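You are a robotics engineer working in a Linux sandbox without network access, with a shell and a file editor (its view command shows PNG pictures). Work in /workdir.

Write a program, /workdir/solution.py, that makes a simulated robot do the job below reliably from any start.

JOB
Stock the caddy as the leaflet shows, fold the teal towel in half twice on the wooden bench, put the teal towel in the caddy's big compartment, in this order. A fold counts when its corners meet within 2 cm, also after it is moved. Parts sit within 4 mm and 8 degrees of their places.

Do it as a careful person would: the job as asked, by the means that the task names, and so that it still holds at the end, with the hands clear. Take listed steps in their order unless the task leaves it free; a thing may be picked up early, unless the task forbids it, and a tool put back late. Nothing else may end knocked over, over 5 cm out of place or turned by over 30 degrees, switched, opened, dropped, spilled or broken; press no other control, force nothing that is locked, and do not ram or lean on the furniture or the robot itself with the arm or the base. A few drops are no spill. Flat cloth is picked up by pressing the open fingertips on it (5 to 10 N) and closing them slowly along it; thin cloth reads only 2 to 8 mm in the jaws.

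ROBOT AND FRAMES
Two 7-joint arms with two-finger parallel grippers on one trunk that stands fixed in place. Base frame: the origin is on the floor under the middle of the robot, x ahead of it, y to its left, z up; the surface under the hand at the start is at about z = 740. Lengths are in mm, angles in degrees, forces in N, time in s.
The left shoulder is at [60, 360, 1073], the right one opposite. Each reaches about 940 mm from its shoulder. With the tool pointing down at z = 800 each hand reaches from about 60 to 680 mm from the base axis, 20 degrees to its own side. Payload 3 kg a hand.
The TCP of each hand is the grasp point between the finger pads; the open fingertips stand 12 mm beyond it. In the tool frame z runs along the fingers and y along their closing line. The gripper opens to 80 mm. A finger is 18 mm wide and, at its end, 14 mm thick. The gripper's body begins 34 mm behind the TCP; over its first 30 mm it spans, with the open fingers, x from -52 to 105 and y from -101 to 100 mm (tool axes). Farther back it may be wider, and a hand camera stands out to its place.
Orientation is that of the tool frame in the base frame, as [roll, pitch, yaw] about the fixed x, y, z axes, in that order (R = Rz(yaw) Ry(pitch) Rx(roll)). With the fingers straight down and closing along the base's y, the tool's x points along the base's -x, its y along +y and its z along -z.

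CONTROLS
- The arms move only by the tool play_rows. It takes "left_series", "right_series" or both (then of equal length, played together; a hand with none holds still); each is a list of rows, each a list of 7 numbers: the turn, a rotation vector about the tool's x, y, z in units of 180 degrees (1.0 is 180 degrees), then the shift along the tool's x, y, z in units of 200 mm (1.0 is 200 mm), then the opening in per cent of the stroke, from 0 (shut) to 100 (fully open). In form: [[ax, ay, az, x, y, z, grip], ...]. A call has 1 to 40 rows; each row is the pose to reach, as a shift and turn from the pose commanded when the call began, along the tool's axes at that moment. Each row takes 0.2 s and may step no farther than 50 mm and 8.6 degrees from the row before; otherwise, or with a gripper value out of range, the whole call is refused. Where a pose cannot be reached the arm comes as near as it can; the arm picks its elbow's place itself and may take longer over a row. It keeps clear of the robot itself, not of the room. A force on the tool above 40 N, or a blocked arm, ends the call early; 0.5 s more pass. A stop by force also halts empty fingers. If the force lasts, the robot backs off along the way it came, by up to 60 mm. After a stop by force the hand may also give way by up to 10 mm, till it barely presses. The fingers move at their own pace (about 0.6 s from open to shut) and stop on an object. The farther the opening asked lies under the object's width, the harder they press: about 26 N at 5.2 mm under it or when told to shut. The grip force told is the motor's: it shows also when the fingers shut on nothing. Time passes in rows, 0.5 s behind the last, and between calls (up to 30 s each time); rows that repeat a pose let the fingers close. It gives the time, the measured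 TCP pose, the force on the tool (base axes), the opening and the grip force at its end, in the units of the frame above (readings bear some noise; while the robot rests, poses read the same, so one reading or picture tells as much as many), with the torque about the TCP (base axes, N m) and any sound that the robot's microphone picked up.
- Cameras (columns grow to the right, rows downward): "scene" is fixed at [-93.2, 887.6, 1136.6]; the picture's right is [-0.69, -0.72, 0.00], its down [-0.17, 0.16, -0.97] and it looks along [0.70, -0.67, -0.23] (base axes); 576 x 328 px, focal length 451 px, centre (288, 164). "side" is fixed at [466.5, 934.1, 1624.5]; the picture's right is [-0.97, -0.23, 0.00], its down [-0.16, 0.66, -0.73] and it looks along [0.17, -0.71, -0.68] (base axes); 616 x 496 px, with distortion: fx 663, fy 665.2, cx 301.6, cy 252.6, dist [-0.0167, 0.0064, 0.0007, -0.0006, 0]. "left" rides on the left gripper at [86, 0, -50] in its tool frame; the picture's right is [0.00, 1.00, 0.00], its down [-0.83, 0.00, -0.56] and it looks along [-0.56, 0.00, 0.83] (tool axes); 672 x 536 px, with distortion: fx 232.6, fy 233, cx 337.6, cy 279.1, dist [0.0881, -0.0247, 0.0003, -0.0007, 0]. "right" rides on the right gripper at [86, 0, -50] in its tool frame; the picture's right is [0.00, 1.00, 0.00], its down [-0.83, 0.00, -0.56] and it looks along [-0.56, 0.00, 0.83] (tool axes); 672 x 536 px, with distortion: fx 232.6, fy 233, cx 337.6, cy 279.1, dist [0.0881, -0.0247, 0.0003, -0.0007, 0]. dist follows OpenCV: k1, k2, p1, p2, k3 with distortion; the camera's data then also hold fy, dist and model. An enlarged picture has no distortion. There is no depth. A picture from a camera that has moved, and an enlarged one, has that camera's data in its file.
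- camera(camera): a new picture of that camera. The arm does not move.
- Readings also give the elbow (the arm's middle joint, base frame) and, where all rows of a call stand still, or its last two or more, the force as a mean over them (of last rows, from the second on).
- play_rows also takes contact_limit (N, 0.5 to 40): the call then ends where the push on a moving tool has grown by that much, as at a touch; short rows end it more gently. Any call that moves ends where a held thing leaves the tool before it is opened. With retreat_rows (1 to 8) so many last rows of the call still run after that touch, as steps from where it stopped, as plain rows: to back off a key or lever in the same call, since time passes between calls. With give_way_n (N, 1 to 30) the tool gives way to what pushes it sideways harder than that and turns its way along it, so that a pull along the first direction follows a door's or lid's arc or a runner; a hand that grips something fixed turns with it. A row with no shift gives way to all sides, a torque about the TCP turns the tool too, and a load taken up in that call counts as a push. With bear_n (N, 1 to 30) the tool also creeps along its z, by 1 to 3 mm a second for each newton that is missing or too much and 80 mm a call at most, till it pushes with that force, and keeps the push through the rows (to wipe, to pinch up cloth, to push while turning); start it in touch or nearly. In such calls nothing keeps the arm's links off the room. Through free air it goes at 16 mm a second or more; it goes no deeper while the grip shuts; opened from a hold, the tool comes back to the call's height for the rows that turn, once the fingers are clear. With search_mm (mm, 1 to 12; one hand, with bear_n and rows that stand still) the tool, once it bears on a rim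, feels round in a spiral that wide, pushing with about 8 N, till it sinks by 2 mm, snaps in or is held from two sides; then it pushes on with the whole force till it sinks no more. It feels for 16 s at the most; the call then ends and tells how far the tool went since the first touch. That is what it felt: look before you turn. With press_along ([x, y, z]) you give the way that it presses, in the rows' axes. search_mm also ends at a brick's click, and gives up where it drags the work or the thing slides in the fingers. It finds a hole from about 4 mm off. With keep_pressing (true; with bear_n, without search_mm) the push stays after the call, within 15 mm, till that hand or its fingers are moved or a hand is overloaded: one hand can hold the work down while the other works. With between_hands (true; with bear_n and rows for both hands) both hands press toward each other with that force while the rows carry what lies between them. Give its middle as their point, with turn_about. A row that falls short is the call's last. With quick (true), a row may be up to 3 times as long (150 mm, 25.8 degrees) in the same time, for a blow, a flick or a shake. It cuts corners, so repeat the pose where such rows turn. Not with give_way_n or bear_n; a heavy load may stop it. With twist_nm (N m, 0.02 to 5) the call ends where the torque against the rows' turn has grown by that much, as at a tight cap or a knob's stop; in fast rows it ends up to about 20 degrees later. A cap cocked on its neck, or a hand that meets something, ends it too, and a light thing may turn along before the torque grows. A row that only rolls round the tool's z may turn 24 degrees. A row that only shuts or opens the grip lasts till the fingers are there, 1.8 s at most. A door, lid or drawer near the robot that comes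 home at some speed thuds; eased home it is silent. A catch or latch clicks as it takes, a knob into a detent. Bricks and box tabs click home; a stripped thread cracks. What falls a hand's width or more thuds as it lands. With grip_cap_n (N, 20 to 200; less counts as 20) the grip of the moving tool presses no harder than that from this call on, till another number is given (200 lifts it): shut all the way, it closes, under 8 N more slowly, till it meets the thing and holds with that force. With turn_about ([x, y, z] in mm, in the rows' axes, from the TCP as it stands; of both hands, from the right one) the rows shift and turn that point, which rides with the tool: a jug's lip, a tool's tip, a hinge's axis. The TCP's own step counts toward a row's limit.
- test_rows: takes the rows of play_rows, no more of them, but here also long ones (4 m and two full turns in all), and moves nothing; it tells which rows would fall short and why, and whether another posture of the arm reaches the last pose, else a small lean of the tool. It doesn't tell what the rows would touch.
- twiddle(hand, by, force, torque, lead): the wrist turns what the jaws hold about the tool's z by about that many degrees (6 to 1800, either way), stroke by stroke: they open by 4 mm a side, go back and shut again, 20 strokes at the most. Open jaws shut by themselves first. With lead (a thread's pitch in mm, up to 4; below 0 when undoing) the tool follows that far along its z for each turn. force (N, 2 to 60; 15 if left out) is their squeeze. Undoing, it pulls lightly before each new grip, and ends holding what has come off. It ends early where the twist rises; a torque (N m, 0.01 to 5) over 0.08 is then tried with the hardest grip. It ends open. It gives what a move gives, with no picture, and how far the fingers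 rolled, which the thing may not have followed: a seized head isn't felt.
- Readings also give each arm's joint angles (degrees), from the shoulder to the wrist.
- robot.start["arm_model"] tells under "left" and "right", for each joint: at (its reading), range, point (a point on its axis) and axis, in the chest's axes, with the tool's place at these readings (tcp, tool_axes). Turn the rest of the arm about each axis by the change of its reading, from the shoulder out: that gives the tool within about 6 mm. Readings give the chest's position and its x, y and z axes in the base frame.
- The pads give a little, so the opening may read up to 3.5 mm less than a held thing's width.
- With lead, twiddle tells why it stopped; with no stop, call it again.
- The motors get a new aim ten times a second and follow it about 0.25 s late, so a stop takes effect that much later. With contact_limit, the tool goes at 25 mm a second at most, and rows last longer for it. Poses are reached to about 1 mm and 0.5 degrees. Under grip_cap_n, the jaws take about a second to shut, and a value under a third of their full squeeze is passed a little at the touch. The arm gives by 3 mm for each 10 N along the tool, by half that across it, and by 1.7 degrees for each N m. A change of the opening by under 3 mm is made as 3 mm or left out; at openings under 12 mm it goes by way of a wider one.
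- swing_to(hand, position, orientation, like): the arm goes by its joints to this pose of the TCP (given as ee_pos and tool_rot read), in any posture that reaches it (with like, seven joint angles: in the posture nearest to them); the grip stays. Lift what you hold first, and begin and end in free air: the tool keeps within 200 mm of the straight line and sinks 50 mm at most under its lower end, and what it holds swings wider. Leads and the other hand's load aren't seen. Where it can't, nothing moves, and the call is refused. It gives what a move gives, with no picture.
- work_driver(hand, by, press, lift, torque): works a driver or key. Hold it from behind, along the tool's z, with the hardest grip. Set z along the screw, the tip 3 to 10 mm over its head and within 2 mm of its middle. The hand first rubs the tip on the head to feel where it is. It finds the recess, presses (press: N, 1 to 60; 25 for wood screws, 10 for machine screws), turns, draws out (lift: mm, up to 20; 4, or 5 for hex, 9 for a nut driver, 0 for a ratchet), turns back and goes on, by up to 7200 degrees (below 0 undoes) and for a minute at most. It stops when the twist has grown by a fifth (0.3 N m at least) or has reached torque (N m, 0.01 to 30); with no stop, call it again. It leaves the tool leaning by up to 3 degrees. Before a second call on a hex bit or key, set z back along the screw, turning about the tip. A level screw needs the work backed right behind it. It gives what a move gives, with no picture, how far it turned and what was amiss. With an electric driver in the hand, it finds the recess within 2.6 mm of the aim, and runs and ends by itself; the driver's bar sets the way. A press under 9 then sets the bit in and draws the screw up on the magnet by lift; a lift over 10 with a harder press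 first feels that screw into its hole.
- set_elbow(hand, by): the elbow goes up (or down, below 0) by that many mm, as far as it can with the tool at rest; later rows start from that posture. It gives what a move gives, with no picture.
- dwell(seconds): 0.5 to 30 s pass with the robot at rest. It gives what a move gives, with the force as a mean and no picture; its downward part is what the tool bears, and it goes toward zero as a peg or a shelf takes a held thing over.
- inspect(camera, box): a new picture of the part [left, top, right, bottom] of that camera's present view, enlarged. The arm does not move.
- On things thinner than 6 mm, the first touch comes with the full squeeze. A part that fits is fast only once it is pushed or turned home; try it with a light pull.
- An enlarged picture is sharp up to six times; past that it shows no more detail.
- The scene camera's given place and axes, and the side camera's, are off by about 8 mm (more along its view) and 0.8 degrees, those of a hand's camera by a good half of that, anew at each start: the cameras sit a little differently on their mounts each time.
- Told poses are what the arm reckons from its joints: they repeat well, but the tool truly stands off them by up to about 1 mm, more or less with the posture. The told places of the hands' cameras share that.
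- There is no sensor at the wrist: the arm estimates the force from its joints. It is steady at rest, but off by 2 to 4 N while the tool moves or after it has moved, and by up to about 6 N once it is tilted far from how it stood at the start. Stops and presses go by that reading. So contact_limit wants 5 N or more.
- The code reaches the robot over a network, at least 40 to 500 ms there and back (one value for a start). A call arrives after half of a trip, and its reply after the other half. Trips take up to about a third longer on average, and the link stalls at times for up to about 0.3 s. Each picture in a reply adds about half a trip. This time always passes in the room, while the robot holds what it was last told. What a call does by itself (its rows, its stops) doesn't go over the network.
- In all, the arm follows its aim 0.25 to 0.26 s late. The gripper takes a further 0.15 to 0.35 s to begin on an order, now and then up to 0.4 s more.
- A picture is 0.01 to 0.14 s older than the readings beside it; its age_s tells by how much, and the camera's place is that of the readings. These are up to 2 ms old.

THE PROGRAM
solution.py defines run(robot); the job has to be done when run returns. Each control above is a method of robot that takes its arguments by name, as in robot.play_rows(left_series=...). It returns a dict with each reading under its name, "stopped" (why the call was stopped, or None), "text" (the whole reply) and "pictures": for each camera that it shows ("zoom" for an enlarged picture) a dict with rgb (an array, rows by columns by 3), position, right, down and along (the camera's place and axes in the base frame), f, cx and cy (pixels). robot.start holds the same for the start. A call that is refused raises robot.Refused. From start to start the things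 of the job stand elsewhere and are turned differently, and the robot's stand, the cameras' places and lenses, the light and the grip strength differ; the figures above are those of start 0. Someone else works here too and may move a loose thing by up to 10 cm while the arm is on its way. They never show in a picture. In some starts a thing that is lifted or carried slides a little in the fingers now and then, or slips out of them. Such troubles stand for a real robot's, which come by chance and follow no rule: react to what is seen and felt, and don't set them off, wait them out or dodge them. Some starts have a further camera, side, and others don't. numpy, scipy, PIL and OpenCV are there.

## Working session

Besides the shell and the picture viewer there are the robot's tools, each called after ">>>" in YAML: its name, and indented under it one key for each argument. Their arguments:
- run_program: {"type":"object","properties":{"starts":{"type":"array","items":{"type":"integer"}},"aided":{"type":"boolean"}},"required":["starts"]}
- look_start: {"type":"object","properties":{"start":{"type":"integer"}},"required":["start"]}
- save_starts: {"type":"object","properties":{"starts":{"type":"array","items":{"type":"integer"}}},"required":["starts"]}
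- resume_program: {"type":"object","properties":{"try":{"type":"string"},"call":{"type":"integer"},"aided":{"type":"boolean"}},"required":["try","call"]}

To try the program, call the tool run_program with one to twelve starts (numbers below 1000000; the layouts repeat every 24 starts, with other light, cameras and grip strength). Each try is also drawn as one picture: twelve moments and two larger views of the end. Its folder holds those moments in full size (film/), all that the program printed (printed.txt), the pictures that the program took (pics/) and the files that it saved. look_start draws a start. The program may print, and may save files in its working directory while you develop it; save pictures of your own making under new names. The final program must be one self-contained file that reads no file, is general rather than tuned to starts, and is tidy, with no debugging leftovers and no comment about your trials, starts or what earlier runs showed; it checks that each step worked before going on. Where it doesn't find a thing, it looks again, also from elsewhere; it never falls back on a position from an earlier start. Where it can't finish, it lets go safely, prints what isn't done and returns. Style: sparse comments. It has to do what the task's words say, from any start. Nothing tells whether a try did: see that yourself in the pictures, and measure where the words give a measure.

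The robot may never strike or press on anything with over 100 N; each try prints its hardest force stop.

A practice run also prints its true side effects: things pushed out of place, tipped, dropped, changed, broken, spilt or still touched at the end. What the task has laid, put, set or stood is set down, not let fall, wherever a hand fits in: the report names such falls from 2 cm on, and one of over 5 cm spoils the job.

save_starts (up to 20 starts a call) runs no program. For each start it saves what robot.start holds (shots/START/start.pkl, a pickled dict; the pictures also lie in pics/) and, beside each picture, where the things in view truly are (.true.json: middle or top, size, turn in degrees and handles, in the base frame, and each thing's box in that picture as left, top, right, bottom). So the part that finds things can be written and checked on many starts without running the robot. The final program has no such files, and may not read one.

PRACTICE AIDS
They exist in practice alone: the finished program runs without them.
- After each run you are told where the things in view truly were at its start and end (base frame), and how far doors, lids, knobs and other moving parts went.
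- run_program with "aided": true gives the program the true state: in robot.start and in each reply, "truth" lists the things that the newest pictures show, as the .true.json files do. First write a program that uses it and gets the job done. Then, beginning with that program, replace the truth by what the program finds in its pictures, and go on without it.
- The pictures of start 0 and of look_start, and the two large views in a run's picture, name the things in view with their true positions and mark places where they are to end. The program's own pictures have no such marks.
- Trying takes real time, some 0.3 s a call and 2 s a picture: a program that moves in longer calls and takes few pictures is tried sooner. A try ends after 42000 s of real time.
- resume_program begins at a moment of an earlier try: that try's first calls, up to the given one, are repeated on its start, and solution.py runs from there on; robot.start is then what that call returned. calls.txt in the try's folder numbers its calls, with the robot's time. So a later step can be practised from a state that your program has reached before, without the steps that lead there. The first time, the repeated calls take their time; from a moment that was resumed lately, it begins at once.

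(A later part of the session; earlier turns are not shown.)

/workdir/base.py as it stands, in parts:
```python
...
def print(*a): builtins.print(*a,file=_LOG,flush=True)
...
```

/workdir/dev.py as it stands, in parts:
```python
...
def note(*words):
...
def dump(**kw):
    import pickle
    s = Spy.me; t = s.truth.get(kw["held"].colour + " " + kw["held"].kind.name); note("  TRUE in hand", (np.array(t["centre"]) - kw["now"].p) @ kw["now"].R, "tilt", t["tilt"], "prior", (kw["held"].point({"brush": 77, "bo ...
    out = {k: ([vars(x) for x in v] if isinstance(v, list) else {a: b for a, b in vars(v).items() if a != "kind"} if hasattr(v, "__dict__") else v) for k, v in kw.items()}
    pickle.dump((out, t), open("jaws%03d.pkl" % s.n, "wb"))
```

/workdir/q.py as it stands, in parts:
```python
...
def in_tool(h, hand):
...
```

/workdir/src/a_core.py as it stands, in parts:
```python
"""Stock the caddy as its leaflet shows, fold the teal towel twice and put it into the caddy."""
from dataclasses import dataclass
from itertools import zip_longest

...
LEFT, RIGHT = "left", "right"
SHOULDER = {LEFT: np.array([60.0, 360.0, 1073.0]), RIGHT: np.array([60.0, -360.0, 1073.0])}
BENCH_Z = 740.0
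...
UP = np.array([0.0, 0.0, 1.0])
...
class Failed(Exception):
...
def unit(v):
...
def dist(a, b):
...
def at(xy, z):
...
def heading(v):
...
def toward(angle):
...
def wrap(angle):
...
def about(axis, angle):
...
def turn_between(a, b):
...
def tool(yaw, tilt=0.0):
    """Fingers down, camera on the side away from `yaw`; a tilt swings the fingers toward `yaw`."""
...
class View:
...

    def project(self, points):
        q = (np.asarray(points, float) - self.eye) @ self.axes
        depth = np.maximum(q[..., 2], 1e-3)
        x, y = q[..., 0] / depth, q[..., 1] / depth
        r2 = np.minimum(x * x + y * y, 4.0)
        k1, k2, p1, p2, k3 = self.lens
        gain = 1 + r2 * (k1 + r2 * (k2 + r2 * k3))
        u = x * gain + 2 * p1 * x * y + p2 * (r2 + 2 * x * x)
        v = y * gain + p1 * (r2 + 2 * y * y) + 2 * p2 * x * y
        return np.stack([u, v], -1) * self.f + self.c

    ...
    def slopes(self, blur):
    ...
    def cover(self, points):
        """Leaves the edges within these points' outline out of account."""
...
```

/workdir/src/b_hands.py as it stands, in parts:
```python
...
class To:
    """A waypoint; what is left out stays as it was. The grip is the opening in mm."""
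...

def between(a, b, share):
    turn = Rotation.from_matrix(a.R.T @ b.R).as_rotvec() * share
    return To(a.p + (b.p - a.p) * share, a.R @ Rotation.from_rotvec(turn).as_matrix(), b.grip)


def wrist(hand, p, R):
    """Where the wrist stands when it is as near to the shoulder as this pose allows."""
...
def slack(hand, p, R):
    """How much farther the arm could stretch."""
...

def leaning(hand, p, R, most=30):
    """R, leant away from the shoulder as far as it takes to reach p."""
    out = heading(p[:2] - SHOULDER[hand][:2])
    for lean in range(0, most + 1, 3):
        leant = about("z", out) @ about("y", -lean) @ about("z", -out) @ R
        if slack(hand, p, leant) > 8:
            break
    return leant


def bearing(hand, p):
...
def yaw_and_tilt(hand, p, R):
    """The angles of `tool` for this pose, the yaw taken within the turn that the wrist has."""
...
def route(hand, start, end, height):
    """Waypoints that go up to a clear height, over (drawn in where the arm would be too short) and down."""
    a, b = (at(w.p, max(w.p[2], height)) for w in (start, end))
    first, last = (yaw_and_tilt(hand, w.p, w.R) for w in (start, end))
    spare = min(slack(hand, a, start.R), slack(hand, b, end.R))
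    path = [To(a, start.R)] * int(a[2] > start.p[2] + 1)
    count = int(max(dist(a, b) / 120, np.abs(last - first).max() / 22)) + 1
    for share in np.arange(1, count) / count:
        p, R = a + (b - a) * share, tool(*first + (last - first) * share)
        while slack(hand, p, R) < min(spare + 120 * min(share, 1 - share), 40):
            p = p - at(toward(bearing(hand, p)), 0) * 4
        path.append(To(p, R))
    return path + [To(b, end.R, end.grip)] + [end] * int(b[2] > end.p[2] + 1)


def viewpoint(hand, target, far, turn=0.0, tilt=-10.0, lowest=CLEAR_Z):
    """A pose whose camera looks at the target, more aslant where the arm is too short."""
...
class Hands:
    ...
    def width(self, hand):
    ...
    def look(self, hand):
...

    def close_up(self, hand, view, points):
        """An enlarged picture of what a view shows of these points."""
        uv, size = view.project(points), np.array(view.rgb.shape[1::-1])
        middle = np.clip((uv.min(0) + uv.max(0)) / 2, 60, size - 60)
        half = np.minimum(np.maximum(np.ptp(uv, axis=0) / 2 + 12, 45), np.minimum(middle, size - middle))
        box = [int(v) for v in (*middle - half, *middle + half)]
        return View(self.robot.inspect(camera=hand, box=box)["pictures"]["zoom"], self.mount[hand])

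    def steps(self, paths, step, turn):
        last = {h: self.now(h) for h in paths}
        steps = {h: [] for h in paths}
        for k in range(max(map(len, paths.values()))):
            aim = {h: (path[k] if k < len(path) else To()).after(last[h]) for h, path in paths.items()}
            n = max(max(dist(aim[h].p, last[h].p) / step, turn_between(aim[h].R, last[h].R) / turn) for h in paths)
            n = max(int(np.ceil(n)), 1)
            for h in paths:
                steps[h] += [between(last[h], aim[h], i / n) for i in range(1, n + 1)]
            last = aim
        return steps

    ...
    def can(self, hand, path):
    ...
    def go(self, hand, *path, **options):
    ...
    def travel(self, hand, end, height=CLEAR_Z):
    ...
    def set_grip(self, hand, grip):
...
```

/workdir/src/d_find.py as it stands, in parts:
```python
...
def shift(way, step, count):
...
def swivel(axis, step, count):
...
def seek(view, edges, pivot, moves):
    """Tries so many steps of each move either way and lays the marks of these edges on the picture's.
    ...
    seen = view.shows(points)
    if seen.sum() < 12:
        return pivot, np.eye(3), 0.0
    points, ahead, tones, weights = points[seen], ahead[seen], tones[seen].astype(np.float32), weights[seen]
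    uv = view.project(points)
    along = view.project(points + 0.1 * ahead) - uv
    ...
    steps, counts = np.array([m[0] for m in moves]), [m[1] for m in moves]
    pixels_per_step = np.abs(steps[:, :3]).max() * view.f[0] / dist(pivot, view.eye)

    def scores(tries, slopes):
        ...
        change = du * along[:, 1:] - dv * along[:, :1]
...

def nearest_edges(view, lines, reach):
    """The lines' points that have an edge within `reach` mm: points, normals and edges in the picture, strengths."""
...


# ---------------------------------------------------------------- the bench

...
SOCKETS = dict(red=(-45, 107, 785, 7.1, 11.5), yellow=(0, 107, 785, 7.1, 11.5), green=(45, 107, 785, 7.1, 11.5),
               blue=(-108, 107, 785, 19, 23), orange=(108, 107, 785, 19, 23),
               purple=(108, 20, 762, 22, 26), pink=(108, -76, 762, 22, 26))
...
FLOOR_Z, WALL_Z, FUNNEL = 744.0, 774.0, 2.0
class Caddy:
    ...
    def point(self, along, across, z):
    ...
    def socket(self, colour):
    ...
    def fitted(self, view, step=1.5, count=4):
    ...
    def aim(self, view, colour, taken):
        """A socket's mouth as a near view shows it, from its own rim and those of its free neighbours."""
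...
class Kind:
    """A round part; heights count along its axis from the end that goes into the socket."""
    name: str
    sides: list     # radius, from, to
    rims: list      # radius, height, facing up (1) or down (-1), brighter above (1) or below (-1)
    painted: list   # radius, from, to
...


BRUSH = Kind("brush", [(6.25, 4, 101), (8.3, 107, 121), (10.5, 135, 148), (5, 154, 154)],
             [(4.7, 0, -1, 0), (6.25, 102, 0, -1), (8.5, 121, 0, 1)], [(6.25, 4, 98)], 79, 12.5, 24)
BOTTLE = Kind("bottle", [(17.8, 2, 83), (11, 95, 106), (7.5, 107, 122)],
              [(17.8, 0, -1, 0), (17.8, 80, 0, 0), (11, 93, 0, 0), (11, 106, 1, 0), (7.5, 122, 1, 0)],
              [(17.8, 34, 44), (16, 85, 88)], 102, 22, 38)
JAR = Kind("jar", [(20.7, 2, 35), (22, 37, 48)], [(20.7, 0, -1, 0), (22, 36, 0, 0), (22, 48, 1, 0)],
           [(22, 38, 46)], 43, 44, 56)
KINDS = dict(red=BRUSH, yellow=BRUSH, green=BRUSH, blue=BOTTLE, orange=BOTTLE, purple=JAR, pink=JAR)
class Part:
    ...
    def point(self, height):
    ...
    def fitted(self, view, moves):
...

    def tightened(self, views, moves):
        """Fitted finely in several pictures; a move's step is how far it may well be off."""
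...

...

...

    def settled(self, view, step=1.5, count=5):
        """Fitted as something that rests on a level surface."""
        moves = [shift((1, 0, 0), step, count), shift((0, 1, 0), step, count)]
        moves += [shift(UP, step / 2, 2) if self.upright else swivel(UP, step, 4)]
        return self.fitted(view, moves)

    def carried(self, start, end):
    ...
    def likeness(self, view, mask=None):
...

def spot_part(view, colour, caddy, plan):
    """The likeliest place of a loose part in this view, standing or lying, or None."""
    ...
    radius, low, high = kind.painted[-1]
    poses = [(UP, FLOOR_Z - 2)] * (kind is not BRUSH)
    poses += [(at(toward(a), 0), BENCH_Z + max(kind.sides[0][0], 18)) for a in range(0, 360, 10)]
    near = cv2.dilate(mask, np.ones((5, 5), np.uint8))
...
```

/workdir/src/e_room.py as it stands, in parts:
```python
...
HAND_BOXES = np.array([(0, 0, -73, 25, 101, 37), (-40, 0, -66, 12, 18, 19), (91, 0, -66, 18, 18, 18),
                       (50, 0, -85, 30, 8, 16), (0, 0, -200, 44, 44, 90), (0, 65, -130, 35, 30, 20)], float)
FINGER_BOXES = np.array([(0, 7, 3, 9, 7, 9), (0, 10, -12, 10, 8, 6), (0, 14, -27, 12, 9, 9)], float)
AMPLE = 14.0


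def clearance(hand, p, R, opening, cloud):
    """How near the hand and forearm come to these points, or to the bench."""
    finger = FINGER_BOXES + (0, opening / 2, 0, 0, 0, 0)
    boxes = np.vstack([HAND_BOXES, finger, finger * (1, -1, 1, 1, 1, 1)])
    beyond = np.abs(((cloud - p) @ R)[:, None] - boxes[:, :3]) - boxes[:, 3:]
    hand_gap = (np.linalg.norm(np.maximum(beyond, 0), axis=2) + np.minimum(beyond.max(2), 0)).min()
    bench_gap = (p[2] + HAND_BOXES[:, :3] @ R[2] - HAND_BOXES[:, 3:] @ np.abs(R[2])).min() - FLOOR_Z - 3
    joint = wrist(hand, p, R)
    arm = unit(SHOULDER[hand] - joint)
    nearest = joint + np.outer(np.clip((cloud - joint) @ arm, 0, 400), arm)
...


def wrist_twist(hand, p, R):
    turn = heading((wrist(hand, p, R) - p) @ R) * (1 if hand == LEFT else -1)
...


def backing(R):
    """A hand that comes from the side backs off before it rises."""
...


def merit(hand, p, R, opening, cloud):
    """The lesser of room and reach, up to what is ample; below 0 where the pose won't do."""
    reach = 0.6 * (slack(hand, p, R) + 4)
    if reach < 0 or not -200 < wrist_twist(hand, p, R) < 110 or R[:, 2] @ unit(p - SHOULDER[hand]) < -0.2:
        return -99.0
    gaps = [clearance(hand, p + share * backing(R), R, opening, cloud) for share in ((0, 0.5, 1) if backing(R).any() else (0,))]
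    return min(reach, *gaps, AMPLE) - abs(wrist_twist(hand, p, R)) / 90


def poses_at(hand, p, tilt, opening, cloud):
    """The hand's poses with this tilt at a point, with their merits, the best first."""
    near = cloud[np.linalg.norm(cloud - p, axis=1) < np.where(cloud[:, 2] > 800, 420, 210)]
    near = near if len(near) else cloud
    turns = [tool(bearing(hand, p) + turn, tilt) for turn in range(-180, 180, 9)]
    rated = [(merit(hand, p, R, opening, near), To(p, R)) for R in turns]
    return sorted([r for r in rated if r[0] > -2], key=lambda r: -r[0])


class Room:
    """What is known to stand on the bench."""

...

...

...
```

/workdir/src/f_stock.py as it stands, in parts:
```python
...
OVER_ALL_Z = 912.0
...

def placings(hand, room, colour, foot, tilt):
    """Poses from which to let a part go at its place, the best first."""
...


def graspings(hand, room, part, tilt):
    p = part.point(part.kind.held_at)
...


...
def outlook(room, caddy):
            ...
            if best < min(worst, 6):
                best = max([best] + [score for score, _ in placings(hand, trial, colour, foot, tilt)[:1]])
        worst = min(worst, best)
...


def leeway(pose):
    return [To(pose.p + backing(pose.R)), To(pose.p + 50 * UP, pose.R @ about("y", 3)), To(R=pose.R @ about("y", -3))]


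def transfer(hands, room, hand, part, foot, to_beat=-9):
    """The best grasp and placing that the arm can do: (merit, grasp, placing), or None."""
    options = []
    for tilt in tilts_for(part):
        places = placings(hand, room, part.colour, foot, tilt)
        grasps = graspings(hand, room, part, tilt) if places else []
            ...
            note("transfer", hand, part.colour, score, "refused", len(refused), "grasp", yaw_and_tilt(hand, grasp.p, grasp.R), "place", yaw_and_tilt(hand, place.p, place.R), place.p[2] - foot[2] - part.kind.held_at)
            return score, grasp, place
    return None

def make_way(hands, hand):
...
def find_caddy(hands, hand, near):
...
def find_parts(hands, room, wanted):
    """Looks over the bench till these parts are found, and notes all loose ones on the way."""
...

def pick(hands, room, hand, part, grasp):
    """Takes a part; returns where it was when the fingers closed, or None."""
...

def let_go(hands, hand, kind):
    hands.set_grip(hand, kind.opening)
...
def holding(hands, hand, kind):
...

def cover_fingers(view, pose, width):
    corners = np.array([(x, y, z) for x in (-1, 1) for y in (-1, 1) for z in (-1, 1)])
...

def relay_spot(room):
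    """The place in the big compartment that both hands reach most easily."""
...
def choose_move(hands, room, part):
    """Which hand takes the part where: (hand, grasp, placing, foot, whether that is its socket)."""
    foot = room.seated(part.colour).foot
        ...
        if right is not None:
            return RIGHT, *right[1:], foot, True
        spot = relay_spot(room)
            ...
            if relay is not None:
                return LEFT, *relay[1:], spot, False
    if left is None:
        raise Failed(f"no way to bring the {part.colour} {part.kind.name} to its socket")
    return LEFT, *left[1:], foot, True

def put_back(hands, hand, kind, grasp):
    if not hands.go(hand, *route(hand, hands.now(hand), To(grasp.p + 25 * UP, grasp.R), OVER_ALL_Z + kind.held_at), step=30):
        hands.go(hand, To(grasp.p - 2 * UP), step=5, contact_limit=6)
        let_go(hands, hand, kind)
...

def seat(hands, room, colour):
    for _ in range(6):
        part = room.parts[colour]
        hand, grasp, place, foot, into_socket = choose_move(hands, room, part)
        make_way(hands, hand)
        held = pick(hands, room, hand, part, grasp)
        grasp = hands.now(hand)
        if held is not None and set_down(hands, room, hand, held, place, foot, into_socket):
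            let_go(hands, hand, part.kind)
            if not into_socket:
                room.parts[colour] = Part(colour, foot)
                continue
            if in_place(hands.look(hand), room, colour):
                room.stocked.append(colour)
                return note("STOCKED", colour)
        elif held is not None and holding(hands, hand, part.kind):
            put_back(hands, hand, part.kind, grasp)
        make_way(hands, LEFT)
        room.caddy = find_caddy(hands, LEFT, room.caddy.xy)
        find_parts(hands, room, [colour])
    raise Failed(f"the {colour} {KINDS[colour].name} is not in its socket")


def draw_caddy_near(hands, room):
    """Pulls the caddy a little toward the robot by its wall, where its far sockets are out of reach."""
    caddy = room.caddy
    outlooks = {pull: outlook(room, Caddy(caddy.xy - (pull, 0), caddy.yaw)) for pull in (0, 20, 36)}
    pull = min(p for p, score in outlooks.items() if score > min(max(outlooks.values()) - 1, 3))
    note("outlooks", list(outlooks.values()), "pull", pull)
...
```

```bash
cd /workdir && cp -r src src_044 && python3 - <<'EOF'
s=open('src/a_core.py').read()
s=s.replace("from dataclasses import dataclass\n","from copy import copy\nfrom dataclasses import dataclass\n")
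s=s.replace('''    def project(self, points):
        q =''','''    def seen_from(self, pose):
        """The same picture, with the camera's place told in the tool's axes."""
        view = copy(self)
        view.eye, view.axes = (self.eye - pose.p) @ pose.R, pose.R.T @ self.axes
        return view

    def project(self, points):
        q =''')
open('src/a_core.py','w').write(s)

s=open('src/b_hands.py').read()
s=s.replace('''def between(a, b, share):''','''TOOL = To(np.zeros(3), np.eye(3))


def between(a, b, share):''')
s=s.replace('''def leaning(hand''','''def posture(hand, p, R):
    """The easiest posture of the arm at a pose: its room to the joints' ends and to full stretch, and its wrist's place."""
    roll = np.repeat(np.arange(-208, 119, 2.0), 2)
    out = -np.column_stack(toward(roll if hand == LEFT else -roll)) @ R[:, :2].T
    joint = p - 207 * R[:, 2] - 88 * out
    span = np.linalg.norm(joint - SHOULDER[hand], axis=1)
    line = (joint - SHOULDER[hand]) / span[:, None]
    a, b = line @ R[:, 2], (line * out).sum(1)
    with np.errstate(invalid="ignore"):
        cone = np.arccos((392.8 ** 2 + span ** 2 - 326.6 ** 2) / (2 * 392.8 * span)) + 0.2116
        bend = np.arctan2(b, a) + np.resize([1, -1], len(roll)) * np.arccos(np.cos(cone) / np.hypot(a, b))
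        forearm = np.outer(np.cos(bend), R[:, 2]) + np.sin(bend)[:, None] * out
        hinge = np.cross(line, forearm) / np.sin(cone)[:, None]
        twist = np.degrees(np.arccos((hinge * np.cross(out, R[:, 2])).sum(1).clip(-1, 1)))
        swing = np.degrees(np.arccos(((hinge * np.cross(UP, line)).sum(1) / np.hypot(*line.T[:2])).clip(-1, 1)))
    room = np.minimum.reduce([160 - twist, wrap(np.degrees(bend)) + 20, roll + 205, 115 - roll, 60 - swing, 716 - span])
    ease = np.nan_to_num(np.minimum(0.6 * room, 14) - swing / 15 - twist / 120, nan=-99)
    return ease.max(), joint[ease.argmax()]


def leaning(hand''')
s=s.replace('''        p, R = a + (b - a) * share, tool(*first + (last - first) * share)
''','''        yawed = share ** 0.5 if abs(last[1]) > abs(first[1]) else 1 - (1 - share) ** 0.5
        p, R = a + (b - a) * share, tool(*first + (last - first) * (yawed, share))
''')
s=s.replace('''(drawn in where the arm would be too short) and down."""''','''(drawn in where the arm would be too short) and down.

    The hand turns while it leans least, which keeps the wrist from folding over."""''')
s=s[:s.index('    def close_up(')]+s[s.index('    def steps('):]
open('src/b_hands.py','w').write(s)

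s=open('src/d_find.py').read()
s=s.replace("pixels_per_step = np.abs(steps[:, :3]).max() *","pixels_per_step = np.linalg.norm(steps[0, :3]) *")
s=s[:s.index('def nearest_edges')].rstrip('\n')+'\n\n\n'+s[s.index('# ---------------------------------------------------------------- the bench'):]
s=s[:s.index('    def tightened(')]+s[s.index('    def settled('):]
s=s.replace('''        moves += [shift(UP, step / 2, 2) if self.upright else swivel(UP, step, 4)]
        return self.fitted(view, moves)''','''        return self.fitted(view, moves + [swivel(UP, step, 4)] * (not self.upright))''')
s=s.replace('''    sides: list     # radius, from, to
''','''    profile: list   # height, radius
    sides: list     # radius, from, to
''')
s=s.replace('''BRUSH = Kind("brush", [(6.25''','''BRUSH = Kind("brush", [(0, 4.7), (2, 6.25), (102, 6.25), (103, 7.5), (108, 8.3)],
             [(6.25''')
s=s.replace('''BOTTLE = Kind("bottle", [(17.8''','''BOTTLE = Kind("bottle", [(0, 16), (2, 17.8), (83, 17.8), (94, 11), (106, 11), (107, 7.5), (122, 7.5)],
              [(17.8''')
s=s.replace('''JAR = Kind("jar", [(20.7, 2, 35), (22, 37, 48)], [''','''JAR = Kind("jar", [(0, 19.5), (2, 20.7), (36, 20.7), (37, 22), (48, 22)],
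           [(20.7, 2, 35), (22, 37, 48)], [''')
s=s.replace('''    poses = [(UP, FLOOR_Z - 2)] * (kind is not BRUSH)
    poses += [(at(toward(a), 0), BENCH_Z + max(kind.sides[0][0], 18)) for a in range(0, 360, 10)]''','''    poses = [(UP, FLOOR_Z - (kind is BOTTLE))] * (kind is not BRUSH)
    poses += [(at(toward(a), 0), BENCH_Z + max(kind.sides[0][0] + 2, 18)) for a in range(0, 360, 10)]''')
s=s.replace('''def spot_part(''','''class Held:
    """A part in the jaws, with the edges that it showed when they closed; all in the tool's axes."""

    def __init__(self, part, view, pose, width):
        view, self.width = self.bare(view, pose, width), width
        part = part.carried(pose, TOOL)
        centred = Part(part.colour, part.foot * (1, 0, 1), part.axis * (1, 0, 1))
        self.part = centred.fitted(view, [shift((0, 1, 0), 0.5, 2)])[0]
        self.edges = self.imprint(view)

    @staticmethod
    def bare(view, pose, width):
        view = view.seen_from(pose)
        for box in finger_boxes(width):
            view.cover(box[:3] + CUBE * (box[3:] + 1))
        return view

    def imprint(self, view):
        part = self.part
        heights, radii = np.array(part.kind.profile).T
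        du, dv = view.slopes(1.2)
        strongest = (du * du + dv * dv).argmax(2)[..., None]
        slope = np.concatenate([np.take_along_axis(s, strongest, 2) for s in (du, dv)], 2)
        v, u = np.nonzero(cv2.Canny(*cv2.split((slope * 64).astype(np.int16)), 130, 260, L2gradient=True))
        rays = view.rays(np.column_stack([u, v]))
        ahead = np.abs(rays[:, 1]) < 0.45
        u, v = u[ahead], v[ahead]
        along = view.eye + rays[ahead, None] * np.arange(40, 190, 0.5)[:, None]
        h = (along - part.foot) @ part.axis
        gap = np.linalg.norm(along - part.foot - h[..., None] * part.axis, axis=2) - np.interp(h, heights, radii)
        gap = np.maximum(gap, np.maximum(-h, h - heights[-1]))
        keep = np.flatnonzero(gap.min(1) < 1.8)
        keep = keep[::len(keep) // 700 + 1]
        u, v, gap = u[keep], v[keep], gap[keep]
        normal = slope[v, u] / np.linalg.norm(slope[v, u], axis=1, keepdims=True)
        tones = du[v, u] * normal[:, :1] + dv[v, u] * normal[:, 1:]
        tones *= ((gap.min(1) < -1.8) / np.linalg.norm(tones, axis=1))[:, None]
        lengthwise = np.abs(normal[:, 0]) > 0.7
        weights = np.where(lengthwise, lengthwise.mean(), 1 - lengthwise.mean()) ** -0.6
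        return along[keep, np.maximum(gap, 0).argmin(1)], normal[:, ::-1] * (-1, 1) @ view.axes[:, :2].T, tones, weights

    def follow(self, view, pose):
        """The part as it sits now, in the base frame: it may have slid or swung between the pads."""
        view = self.bare(view, pose, self.width)
        pivot = self.edges[0].mean(0)
        sight = unit((pivot - view.eye) * (1, 0, 1))
        moves = [shift(np.cross(sight, (0, 1, 0)), 1.2, 15), shift(sight, 2.5, 7), swivel((0, 1, 0), 2.5, 8)]
        middle, turn, clarity = seek(view, self.edges, pivot, moves)
        part = self.part.carried(To(pivot, np.eye(3)), To(middle, turn))
        note("follow", part.foot - self.part.foot, "swing", np.degrees(np.cross(self.part.axis, part.axis)[1]), "clar", clarity * 10)
        dump(held=self.part.carried(TOOL, pose), fine=part.carried(TOOL, pose), view=view, now=pose, edges=self.edges)
        if dist(part.foot, self.part.foot) < 2 and part.axis @ self.part.axis > 0.999:
            part = self.part
        return part.carried(TOOL, pose)


def spot_part(''')
open('src/d_find.py','w').write(s)

s=open('src/e_room.py').read()
s=s.replace('''AMPLE = 14.0


def clearance(hand, p, R, opening, cloud):
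    """How near the hand and forearm come to these points, or to the bench."""
    finger = FINGER_BOXES + (0, opening / 2, 0, 0, 0, 0)
    boxes = np.vstack([HAND_BOXES, finger, finger * (1, -1, 1, 1, 1, 1)])
''','''CUBE = np.array([(x, y, z) for x in (-1, 1) for y in (-1, 1) for z in (-1, 1)])
AMPLE = 14.0


def finger_boxes(opening):
    finger = FINGER_BOXES + (0, opening / 2, 0, 0, 0, 0)
    return np.vstack([finger, finger * (1, -1, 1, 1, 1, 1)])


def clearance(hand, p, R, joint, opening, cloud):
    """How near the hand, and the forearm that ends at `joint`, come to these points or to the bench."""
    boxes = np.vstack([HAND_BOXES, finger_boxes(opening)])
''').replace('''    joint = wrist(hand, p, R)
    arm =''','''    arm =''')
s=s[:s.index('def wrist_twist')]+s[s.index('def backing'):]
a=s.index('def merit'); b=s.index('class Room')
s=s[:a]+'''def merit(hand, p, R, opening, cloud):
    """The lesser of room and ease, up to what is ample; below 0 where the pose won't do."""
    ease, joint = posture(hand, p, R)
    if ease < -3:
        return -99.0
    shifts = [share * backing(R) for share in (0, 0.5, 1)] if backing(R).any() else [0]
    return min(ease, AMPLE - 2, *[clearance(hand, p + s, R, joint + s, opening, cloud) for s in shifts]) + ease / 7


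def poses_at(hand, point, tilt, opening, cloud, offset=np.zeros(3)):
    """The hand's poses with this tilt that bring `offset` (tool's axes) to a point, with their merits, the best first."""
    near = cloud[np.linalg.norm(cloud - point, axis=1) < np.where(cloud[:, 2] > 800, 450, 240)]
    near = near if len(near) else cloud
    poses = [To(point - R @ offset, R) for R in (tool(bearing(hand, point) + turn, tilt) for turn in range(-180, 180, 9))]
    rated = [(merit(hand, pose.p, pose.R, opening, near), pose) for pose in poses if slack(hand, pose.p, pose.R) > -15]
    return sorted([r for r in rated if r[0] > -2], key=lambda r: -r[0])


'''+s[b:]
open('src/e_room.py','w').write(s)

s=open('src/f_stock.py').read()
a=s.index('def placings'); b=s.index('def graspings')
s=s[:a]+'''def in_tool(colour, tilt):
    """A part as it lies in the jaws, where this tilt of the hand stands it upright."""
    axis = tool(0, tilt)[2]
    return Part(colour, -KINDS[colour].held_at * axis, axis)


def placings(hand, room, part, foot):
    """Poses from which to let go of a part (told in the tool's axes) at its place, the best first."""
    cloud, found = room.cloud(part.colour), []
    tilt = np.degrees(np.arctan2(-part.axis[0], -part.axis[2]))
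    for early in (0, 5, 10):
        poses = poses_at(hand, foot + early * UP, tilt, part.kind.opening, cloud, part.foot)
        found += [(score - early / 4 - abs(tilt) / 40, pose) for score, pose in poses]
        if poses and poses[0][0] > AMPLE - 4:
            break
    return sorted(found, key=lambda f: -f[0])


'''+s[b:]
s=s.replace("placings(hand, trial, colour, foot, tilt)","placings(hand, trial, in_tool(colour, tilt), foot)").replace("placings(hand, room, part.colour, foot, tilt)","placings(hand, room, in_tool(part.colour, tilt), foot)")
s=s.replace('''def leeway(pose):
    return [To(pose.p + backing(pose.R)), To(pose.p + 50 * UP, pose.R @ about("y", 3)), To(R=pose.R @ about("y", -3))]
''','''def leeway(pose):
    return [To(pose.p - 8 * UP), To(pose.p + backing(pose.R)), To(pose.p + 60 * UP)]
''')
s=s.replace('''    """The best grasp and placing that the arm can do: (merit, grasp, placing), or None."""''','''    """The merit and the grasp of the best way to a place that the arm can go, or None."""''').replace("return score, grasp, place\n","return score, grasp\n")
a=s.index('def pick('); b=s.index('def let_go')
s=s[:a]+'''def pick(hands, hand, part, grasp):
    """Closes the fingers on a part; returns it as held, or None."""
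    kind = part.kind
    hands.travel(hand, To(grasp.p + 80 * UP, grasp.R, kind.opening), OVER_ALL_Z + kind.held_at)
    view = hands.look(hand)
    seen, clarity = part.settled(view, 2.0)
    if kind is BRUSH:
        lower = Part(part.colour, part.foot + (part.foot - view.eye) * 0.06, part.axis)
        lower, sure = lower.settled(view, 2.0)
        note("lower", lower.foot, sure * 10)
        if sure > clarity + 0.15:
            seen, clarity = lower, sure
    note("before grasp", seen.foot, seen.foot - part.foot, "clarity", clarity * 10, "like", seen.likeness(view) * 10)
    if clarity < 1.35 or seen.likeness(view) < 0.45:
        return None
    p = grasp.p + seen.point(kind.held_at) - part.point(kind.held_at)
    R = grasp.R if part.upright else about("z", heading(seen.axis) - heading(part.axis)) @ grasp.R
    hands.go(hand, To(p + 32 * UP, R), step=25)
    path = [To(p)] if part.upright else [To(p + 6 * UP), *[To(grip=kind.width + 1)] * 3, To(p)]
    hands.go(hand, *path, step=10, contact_limit=8)
    if hands.p(hand)[2] < p[2] + 7 and abs(hands.set_grip(hand, 0) - kind.width + 1) < 4:
        note("holds", hands.width(hand), hands.p(hand) - p)
        return Held(seen, hands.look(hand), hands.now(hand), hands.width(hand))
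    note("MISSED", hands.width(hand), hands.p(hand) - p)
    let_go(hands, hand, kind)
    return None


'''+s[b:]
a=s.index('def cover_fingers'); b=s.index('def relay_spot')
s=s[:a]+'''def hover(hands, room, hand, part, foot, height, shunned):
    """Brings the held part upright to a height over its place; returns the pose to let go at, or None."""
    now = hands.now(hand)
    near = dist(part.foot[:2], foot[:2]) < 45
    options = [(score - near * turn_between(now.R, pose.R) / 9, pose)
               for score, pose in placings(hand, room, part.carried(now, TOOL), foot)
               if all(turn_between(pose.R, R) > 12 for R in shunned)]
    for _, place in sorted(options, key=lambda o: -o[0])[:12]:
        lowered = part.carried(now, place).foot[2] - foot[2]
        end = To(place.p + (height - lowered) * UP, place.R)
        short = near and turn_between(now.R, place.R) < 25
        path = [end] if short else route(hand, now, end, OVER_ALL_Z + part.kind.held_at)
        if hands.can(hand, path + leeway(place)):
            note("hover", yaw_and_tilt(hand, place.p, place.R), "early", lowered, "merit", _)
            return None if hands.go(hand, *path, step=15 if short else 36) else lowered
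    return None


def lower(hands, hand, part, mouth, depth):
    """Lowers the held part's foot through a mouth; returns how deep it got and whether it met anything."""
    p = hands.p(hand) + mouth - part.foot
    hands.go(hand, To(p + 10 * UP), step=10)
    met = hands.go(hand, To(p - depth * UP), step=5, contact_limit=7)
    note("sunk", p[2] - hands.p(hand)[2], "of", depth, hands.read[hand + "_ft_force"], hands.read[hand + "_joint angles"])
    return p[2] - hands.p(hand)[2], met


def put_in(hands, room, hand, held):
    """Lowers the held part into its socket; tells whether it is in."""
    colour, kind = held.part.colour, held.part.kind
    depth = SOCKETS[colour][2] - FLOOR_Z
    part, early, shunned, nudges = held.part.carried(TOOL, hands.now(hand)), None, [], [0, 0, 3, -3]
    for _ in range(8):
        if early is None:
            early = hover(hands, room, hand, part, room.seated(colour).foot, depth + 28, shunned)
        if early is None or not nudges or not holding(hands, hand, kind):
            return False
        view, now = hands.look(hand), hands.now(hand)
        part = held.follow(view, now)
        caddy = room.caddy.fitted(view)[0]
        mouth, sure = caddy.aim(view, colour, room.stocked)
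        note("caddy", caddy.xy - room.caddy.xy, caddy.yaw - room.caddy.yaw, "aim", mouth - caddy.socket(colour), sure * 10, "miss", mouth - part.foot)
        if sure < 1.6:
            room.caddy, early = find_caddy(hands, hand, room.caddy.xy), None
            part = part.carried(now, hands.now(hand))
            continue
        room.caddy = caddy
        if part.axis[2] < np.cos(np.radians(3)):
            early = hover(hands, room, hand, part, room.seated(colour).foot, depth + 28, shunned)
            part = part.carried(now, hands.now(hand))
            if early is None:
                return False
        mouth = at(mouth + nudges.pop(0) * np.cross(hands.R(hand)[:, 1], UP), FLOOR_Z + depth)
        sunk, met = lower(hands, hand, part, mouth, depth - early - 1)
        if sunk > max(depth - 19, 5.5) and holding(hands, hand, kind):
            part = held.follow(hands.look(hand), hands.now(hand))
            note("verify", part.point(sunk) - mouth)
            if dist(part.point(sunk)[:2], mouth[:2]) < 9:
                return True
        now = hands.now(hand)
        part = held.part.carried(TOOL, now)
        hands.go(hand, To(now.p + (sunk + 28) * UP), step=10)
        if not met and sunk < depth - early - 4:
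            shunned.append(now.R)
            part, early = part.carried(now, hands.now(hand)), None
    return False


def put_down(hands, room, hand, held, foot):
    """Stands the held part on a level place; tells whether it got there."""
    part = held.part.carried(TOOL, hands.now(hand))
    for height in (45, 25):
        if hover(hands, room, hand, part, foot, height, []) is None or not holding(hands, hand, part.kind):
            return False
        now = hands.now(hand)
        part = held.follow(hands.look(hand), now)
        if part.axis[2] > np.cos(np.radians(4)):
            break
    lower(hands, hand, part.carried(now, hands.now(hand)), foot, 4)
    return True


def in_place(view, room, colour):
    seated = room.seated(colour)
    seen, clarity = seated.settled(view, 1.0)
    note("in place?", colour, seen.foot - seated.foot, clarity * 10, seen.likeness(view) * 10)
    return seen.likeness(view) > 0.35 and dist(seen.foot, seated.foot) < (9 if seen.kind is BRUSH else 4)


'''+s[b:]
s=s.replace('''(hand, grasp, placing, foot, whether that is its socket)."""''','''(hand, grasp, a place on the way or None for the socket)."""''')
s=s.replace("return RIGHT, *right[1:], foot, True","return RIGHT, right[1], None").replace("return LEFT, *relay[1:], spot, False","return LEFT, relay[1], spot").replace("return LEFT, *left[1:], foot, True","return LEFT, left[1], None")
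s=s.replace("hands.go(hand, To(grasp.p - 2 * UP), step=5, contact_limit=6)","hands.go(hand, To(grasp.p + 4 * UP * (kind is BRUSH)), step=5, contact_limit=6)")
a=s.index('def seat('); b=s.index('def draw_caddy_near')
s=s[:a]+'''def seat(hands, room, colour):
    for _ in range(6):
        part = room.parts[colour]
        hand, grasp, stop = choose_move(hands, room, part)
        make_way(hands, hand)
        held = pick(hands, hand, part, grasp)
        grasp = hands.now(hand)
        if held is not None and stop is not None and put_down(hands, room, hand, held, stop):
            let_go(hands, hand, part.kind)
            room.parts[colour] = Part(colour, stop)
            continue
        if held is not None and stop is None and put_in(hands, room, hand, held):
            let_go(hands, hand, part.kind)
            hands.travel(hand, viewpoint(hand, room.caddy.socket(colour), 270, 0, -15), OVER_ALL_Z + 60)
            view = hands.look(hand)
            room.caddy = room.caddy.fitted(view)[0]
            if in_place(view, room, colour):
                room.stocked.append(colour)
                return note("STOCKED", colour, hands.read[hand + "_joint angles"])
        elif held is not None and holding(hands, hand, part.kind):
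            put_back(hands, hand, part.kind, grasp)
        make_way(hands, LEFT)
        room.caddy = find_caddy(hands, LEFT, room.caddy.xy)
        find_parts(hands, room, [colour])
    raise Failed(f"the {colour} {KINDS[colour].name} is not in its socket")


'''+s[b:]
s=s.replace('''returns the pose to let go at, or None."""''','''returns how early it is to be let go, or None."""''')
open('src/f_stock.py','w').write(s)

s=open('dev.py').read()
s=s.replace('''note("  TRUE in hand", (np.array(t["centre"]) - kw["now"].p) @ kw["now"].R, "tilt", t["tilt"], "prior", (kw["held"].point({"brush": 77, "bottle": 61, "jar": 24}[kw["held"].kind.name]) - kw["now"].p) @ kw["now"].R)''','''c = {"brush": 77, "bottle": 61, "jar": 24}[kw["held"].kind.name]; note("  TRUE tilt", t["tilt"], "err prior", (kw["held"].point(c) - t["centre"]) @ kw["now"].R, "fit", (kw["fine"].point(c) - t["centre"]) @ kw["now"].R, np.degrees(np.arccos(kw["fine"].axis[2])))''')
open('dev.py','w').write(s)
EOF
cat t_out.py; ./build.sh q16.py
```

```text
exec(open('vw.py').read())
from tl import truth
import time
def mkroom(s):
    T=truth(s); c=Caddy(T['grey caddy']['centre'],T['grey caddy']['yaw']); c0=np.array(T['wooden bench']['top'][:2])-[410,620]
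    r=Room(c0,c)
    for k,kind in KINDS.items():
        t=T.get(k+' '+kind.name)
        if t is None: t=dict(centre=list(c0+{'red':(132,855),'yellow':(132,815),'green':(132,895),'purple':(264,819),'pink':(264,891),'blue':(338,821),'orange':(338,889)}[k])+[758],foot_top_z=[744])
        r.parts[k]=Part(k,np.array(t['centre'])-[77,0,0],(1,0,0)) if kind is BRUSH else Part(k,at(t['centre'],t['foot_top_z'][0]))
    return r
if __name__=='__main__':
  for s in eval(sys.argv[1]):
    r=mkroom(s); t=time.time(); o=[]
    for dx in (0,20,38):
        o.append(round(outlook(r,Caddy(r.caddy.xy-[dx,0],r.caddy.yaw)),1))
        if o[-1]>=5: break
    g=[round(max([-9]+[x[0] for ti in tilts_for(p) for x in graspings(LEFT,r,p,ti)[:1]])) for p in r.parts.values()]
    print(s,r.caddy.xy,r.caddy.yaw,*o,g,round(time.time()-t,1),flush=True)
```

```bash
cd /workdir && python3 -c "
exec(open('vw.py').read())
print(posture(LEFT,np.array([338.2,674.9,1075.6]),tool(0)),posture(RIGHT,np.array([568.5,-189.3,1066.7]),tool(0)))
for r in (600,720,850,900): print(r,[round(posture(LEFT,np.array([60+r,360,830.]),tool(d,62))[0]) for d in range(-90,91,10)])
for r in (600,720,760,790): print(r,[round(posture(LEFT,np.array([60+r,360,800.]),tool(d,0))[0]) for d in range(-180,181,20)])
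"; (python3 t_out.py "range(0,24,2)" > /tmp/o1 &  python3 t_out.py "range(1,24,2)" > /tmp/o2; wait; sort -n /tmp/o1 /tmp/o2)
```

```text
(np.float64(13.949005528874883), array([ 279.31650664,  609.50325536, 1282.6       ])) (np.float64(13.945755780302285), array([ 484.80702657, -216.4934955 , 1273.7       ]))
600 [13, 13, 13, 12, 13, 13, 13, 7, -3, -12, -3, 6, 11, 6, -3, -4, -2, -2, -2]
720 [13, 13, 13, 13, 13, 13, 13, 11, 0, -7, 0, 9, 6, -7, -2, -1, 1, 0, -1]
850 [-99, -99, -99, 2, 12, 12, 13, 13, 13, 6, 4, 3, 2, 4, 5, 2, -99, -99, -99]
900 [-99, -99, -99, -99, -99, -5, 0, 2, 2, 2, 2, 2, 0, -5, -99, -99, -99, -99, -99]
600 [14, 14, 14, 14, 14, 14, 14, 14, 14, 14, 14, 14, 14, 14, 13, 12, 8, 13, 14]
720 [14, 14, 14, 14, 14, 14, 14, 14, 14, 14, 14, 14, 14, 14, 13, 8, 3, 12, 14]
760 [14, 14, 14, 14, 14, 14, 14, 14, 14, 14, 14, 14, 14, 14, 13, 5, 0, 10, 14]
790 [7, 7, 7, 7, 7, 7, 7, 7, 7, 7, 7, 7, 7, 7, 7, 2, -4, 5, 7]
0 [726.  94.] -110.0 1.4 5.9 [14, 14, 14, 14, 14, 14, 14] 2.7
1 [780.  45.] -123.0 -2.8 1.7 2.4 [14, 14, 14, 14, 14, 14, 14] 3.4
2 [802. 132.] -92.0 -2.9 5.0 [14, 14, 14, 14, 14, 14, 14] 2.4
3 [744.  43.] 105.0 5.1 [14, 14, 14, 14, 14, 14, 14] 2.2
4 [724.  17.] 84.0 7.0 [14, 14, 14, 14, 14, 14, 14] 2.5
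5 [735. -21.] -162.0 -1.3 2.6 2.6 [14, 14, 14, 14, 14, 14, 14] 4.3
6 [701. 140.] -90.0 4.6 4.5 4.4 [14, 14, 14, 14, 14, 14, 14] 5.0
7 [733.  38.] 27.0 3.5 6.3 [14, 14, 14, 14, 14, 12, 14] 5.7
8 [713.  70.] -76.0 5.9 [14, 14, 14, 14, 14, 14, 14] 3.0
9 [795. 101.] -110.0 1.2 0.0 2.5 [14, 14, 14, 14, 14, 14, 14] 2.8
10 [720.  27.] -13.0 2.6 8.1 [14, 14, 14, 14, 14, 13, 14] 4.2
11 [736. -32.] 68.0 7.3 [14, 14, 14, 14, 14, 14, 14] 2.3
12 [728. 109.] -178.0 -0.9 2.6 3.9 [14, 14, 14, 14, 14, 14, 14] 4.9
13 [702. 123.] -78.0 5.7 [14, 14, 14, 14, 14, 14, 14] 2.5
14 [720.  16.] -79.0 5.8 [14, 14, 14, 14, 14, 14, 14] 1.9
15 [738. -65.] 142.0 3.1 3.7 3.2 [14, 14, 14, 14, 14, 14, 14] 4.0
16 [730. -27.] 8.0 6.3 [14, 14, 14, 14, 14, 14, 14] 2.5
17 [741. -44.] -121.0 -0.4 1.2 1.5 [14, 14, 14, 14, 14, 14, 14] 4.0
18 [738. -57.] 124.0 4.8 6.0 [14, 14, 14, 14, 14, 14, 14] 2.9
19 [731.  67.] -169.0 -2.2 1.3 4.1 [14, 14, 14, 14, 14, 14, 14] 5.9
20 [748. 154.] -124.0 2.6 2.6 2.5 [14, 14, 14, 14, 14, 14, 14] 3.2
21 [729.  -1.] -165.0 -0.1 4.8 4.4 [14, 14, 14, 14, 14, 14, 14] 4.6
22 [702. 162.] -80.0 4.2 4.2 4.3 [14, 14, 14, 14, 14, 14, 14] 4.5
23 [761. -15.] 80.0 7.5 [14, 14, 14, 14, 14, 14, 14] 2.3
```

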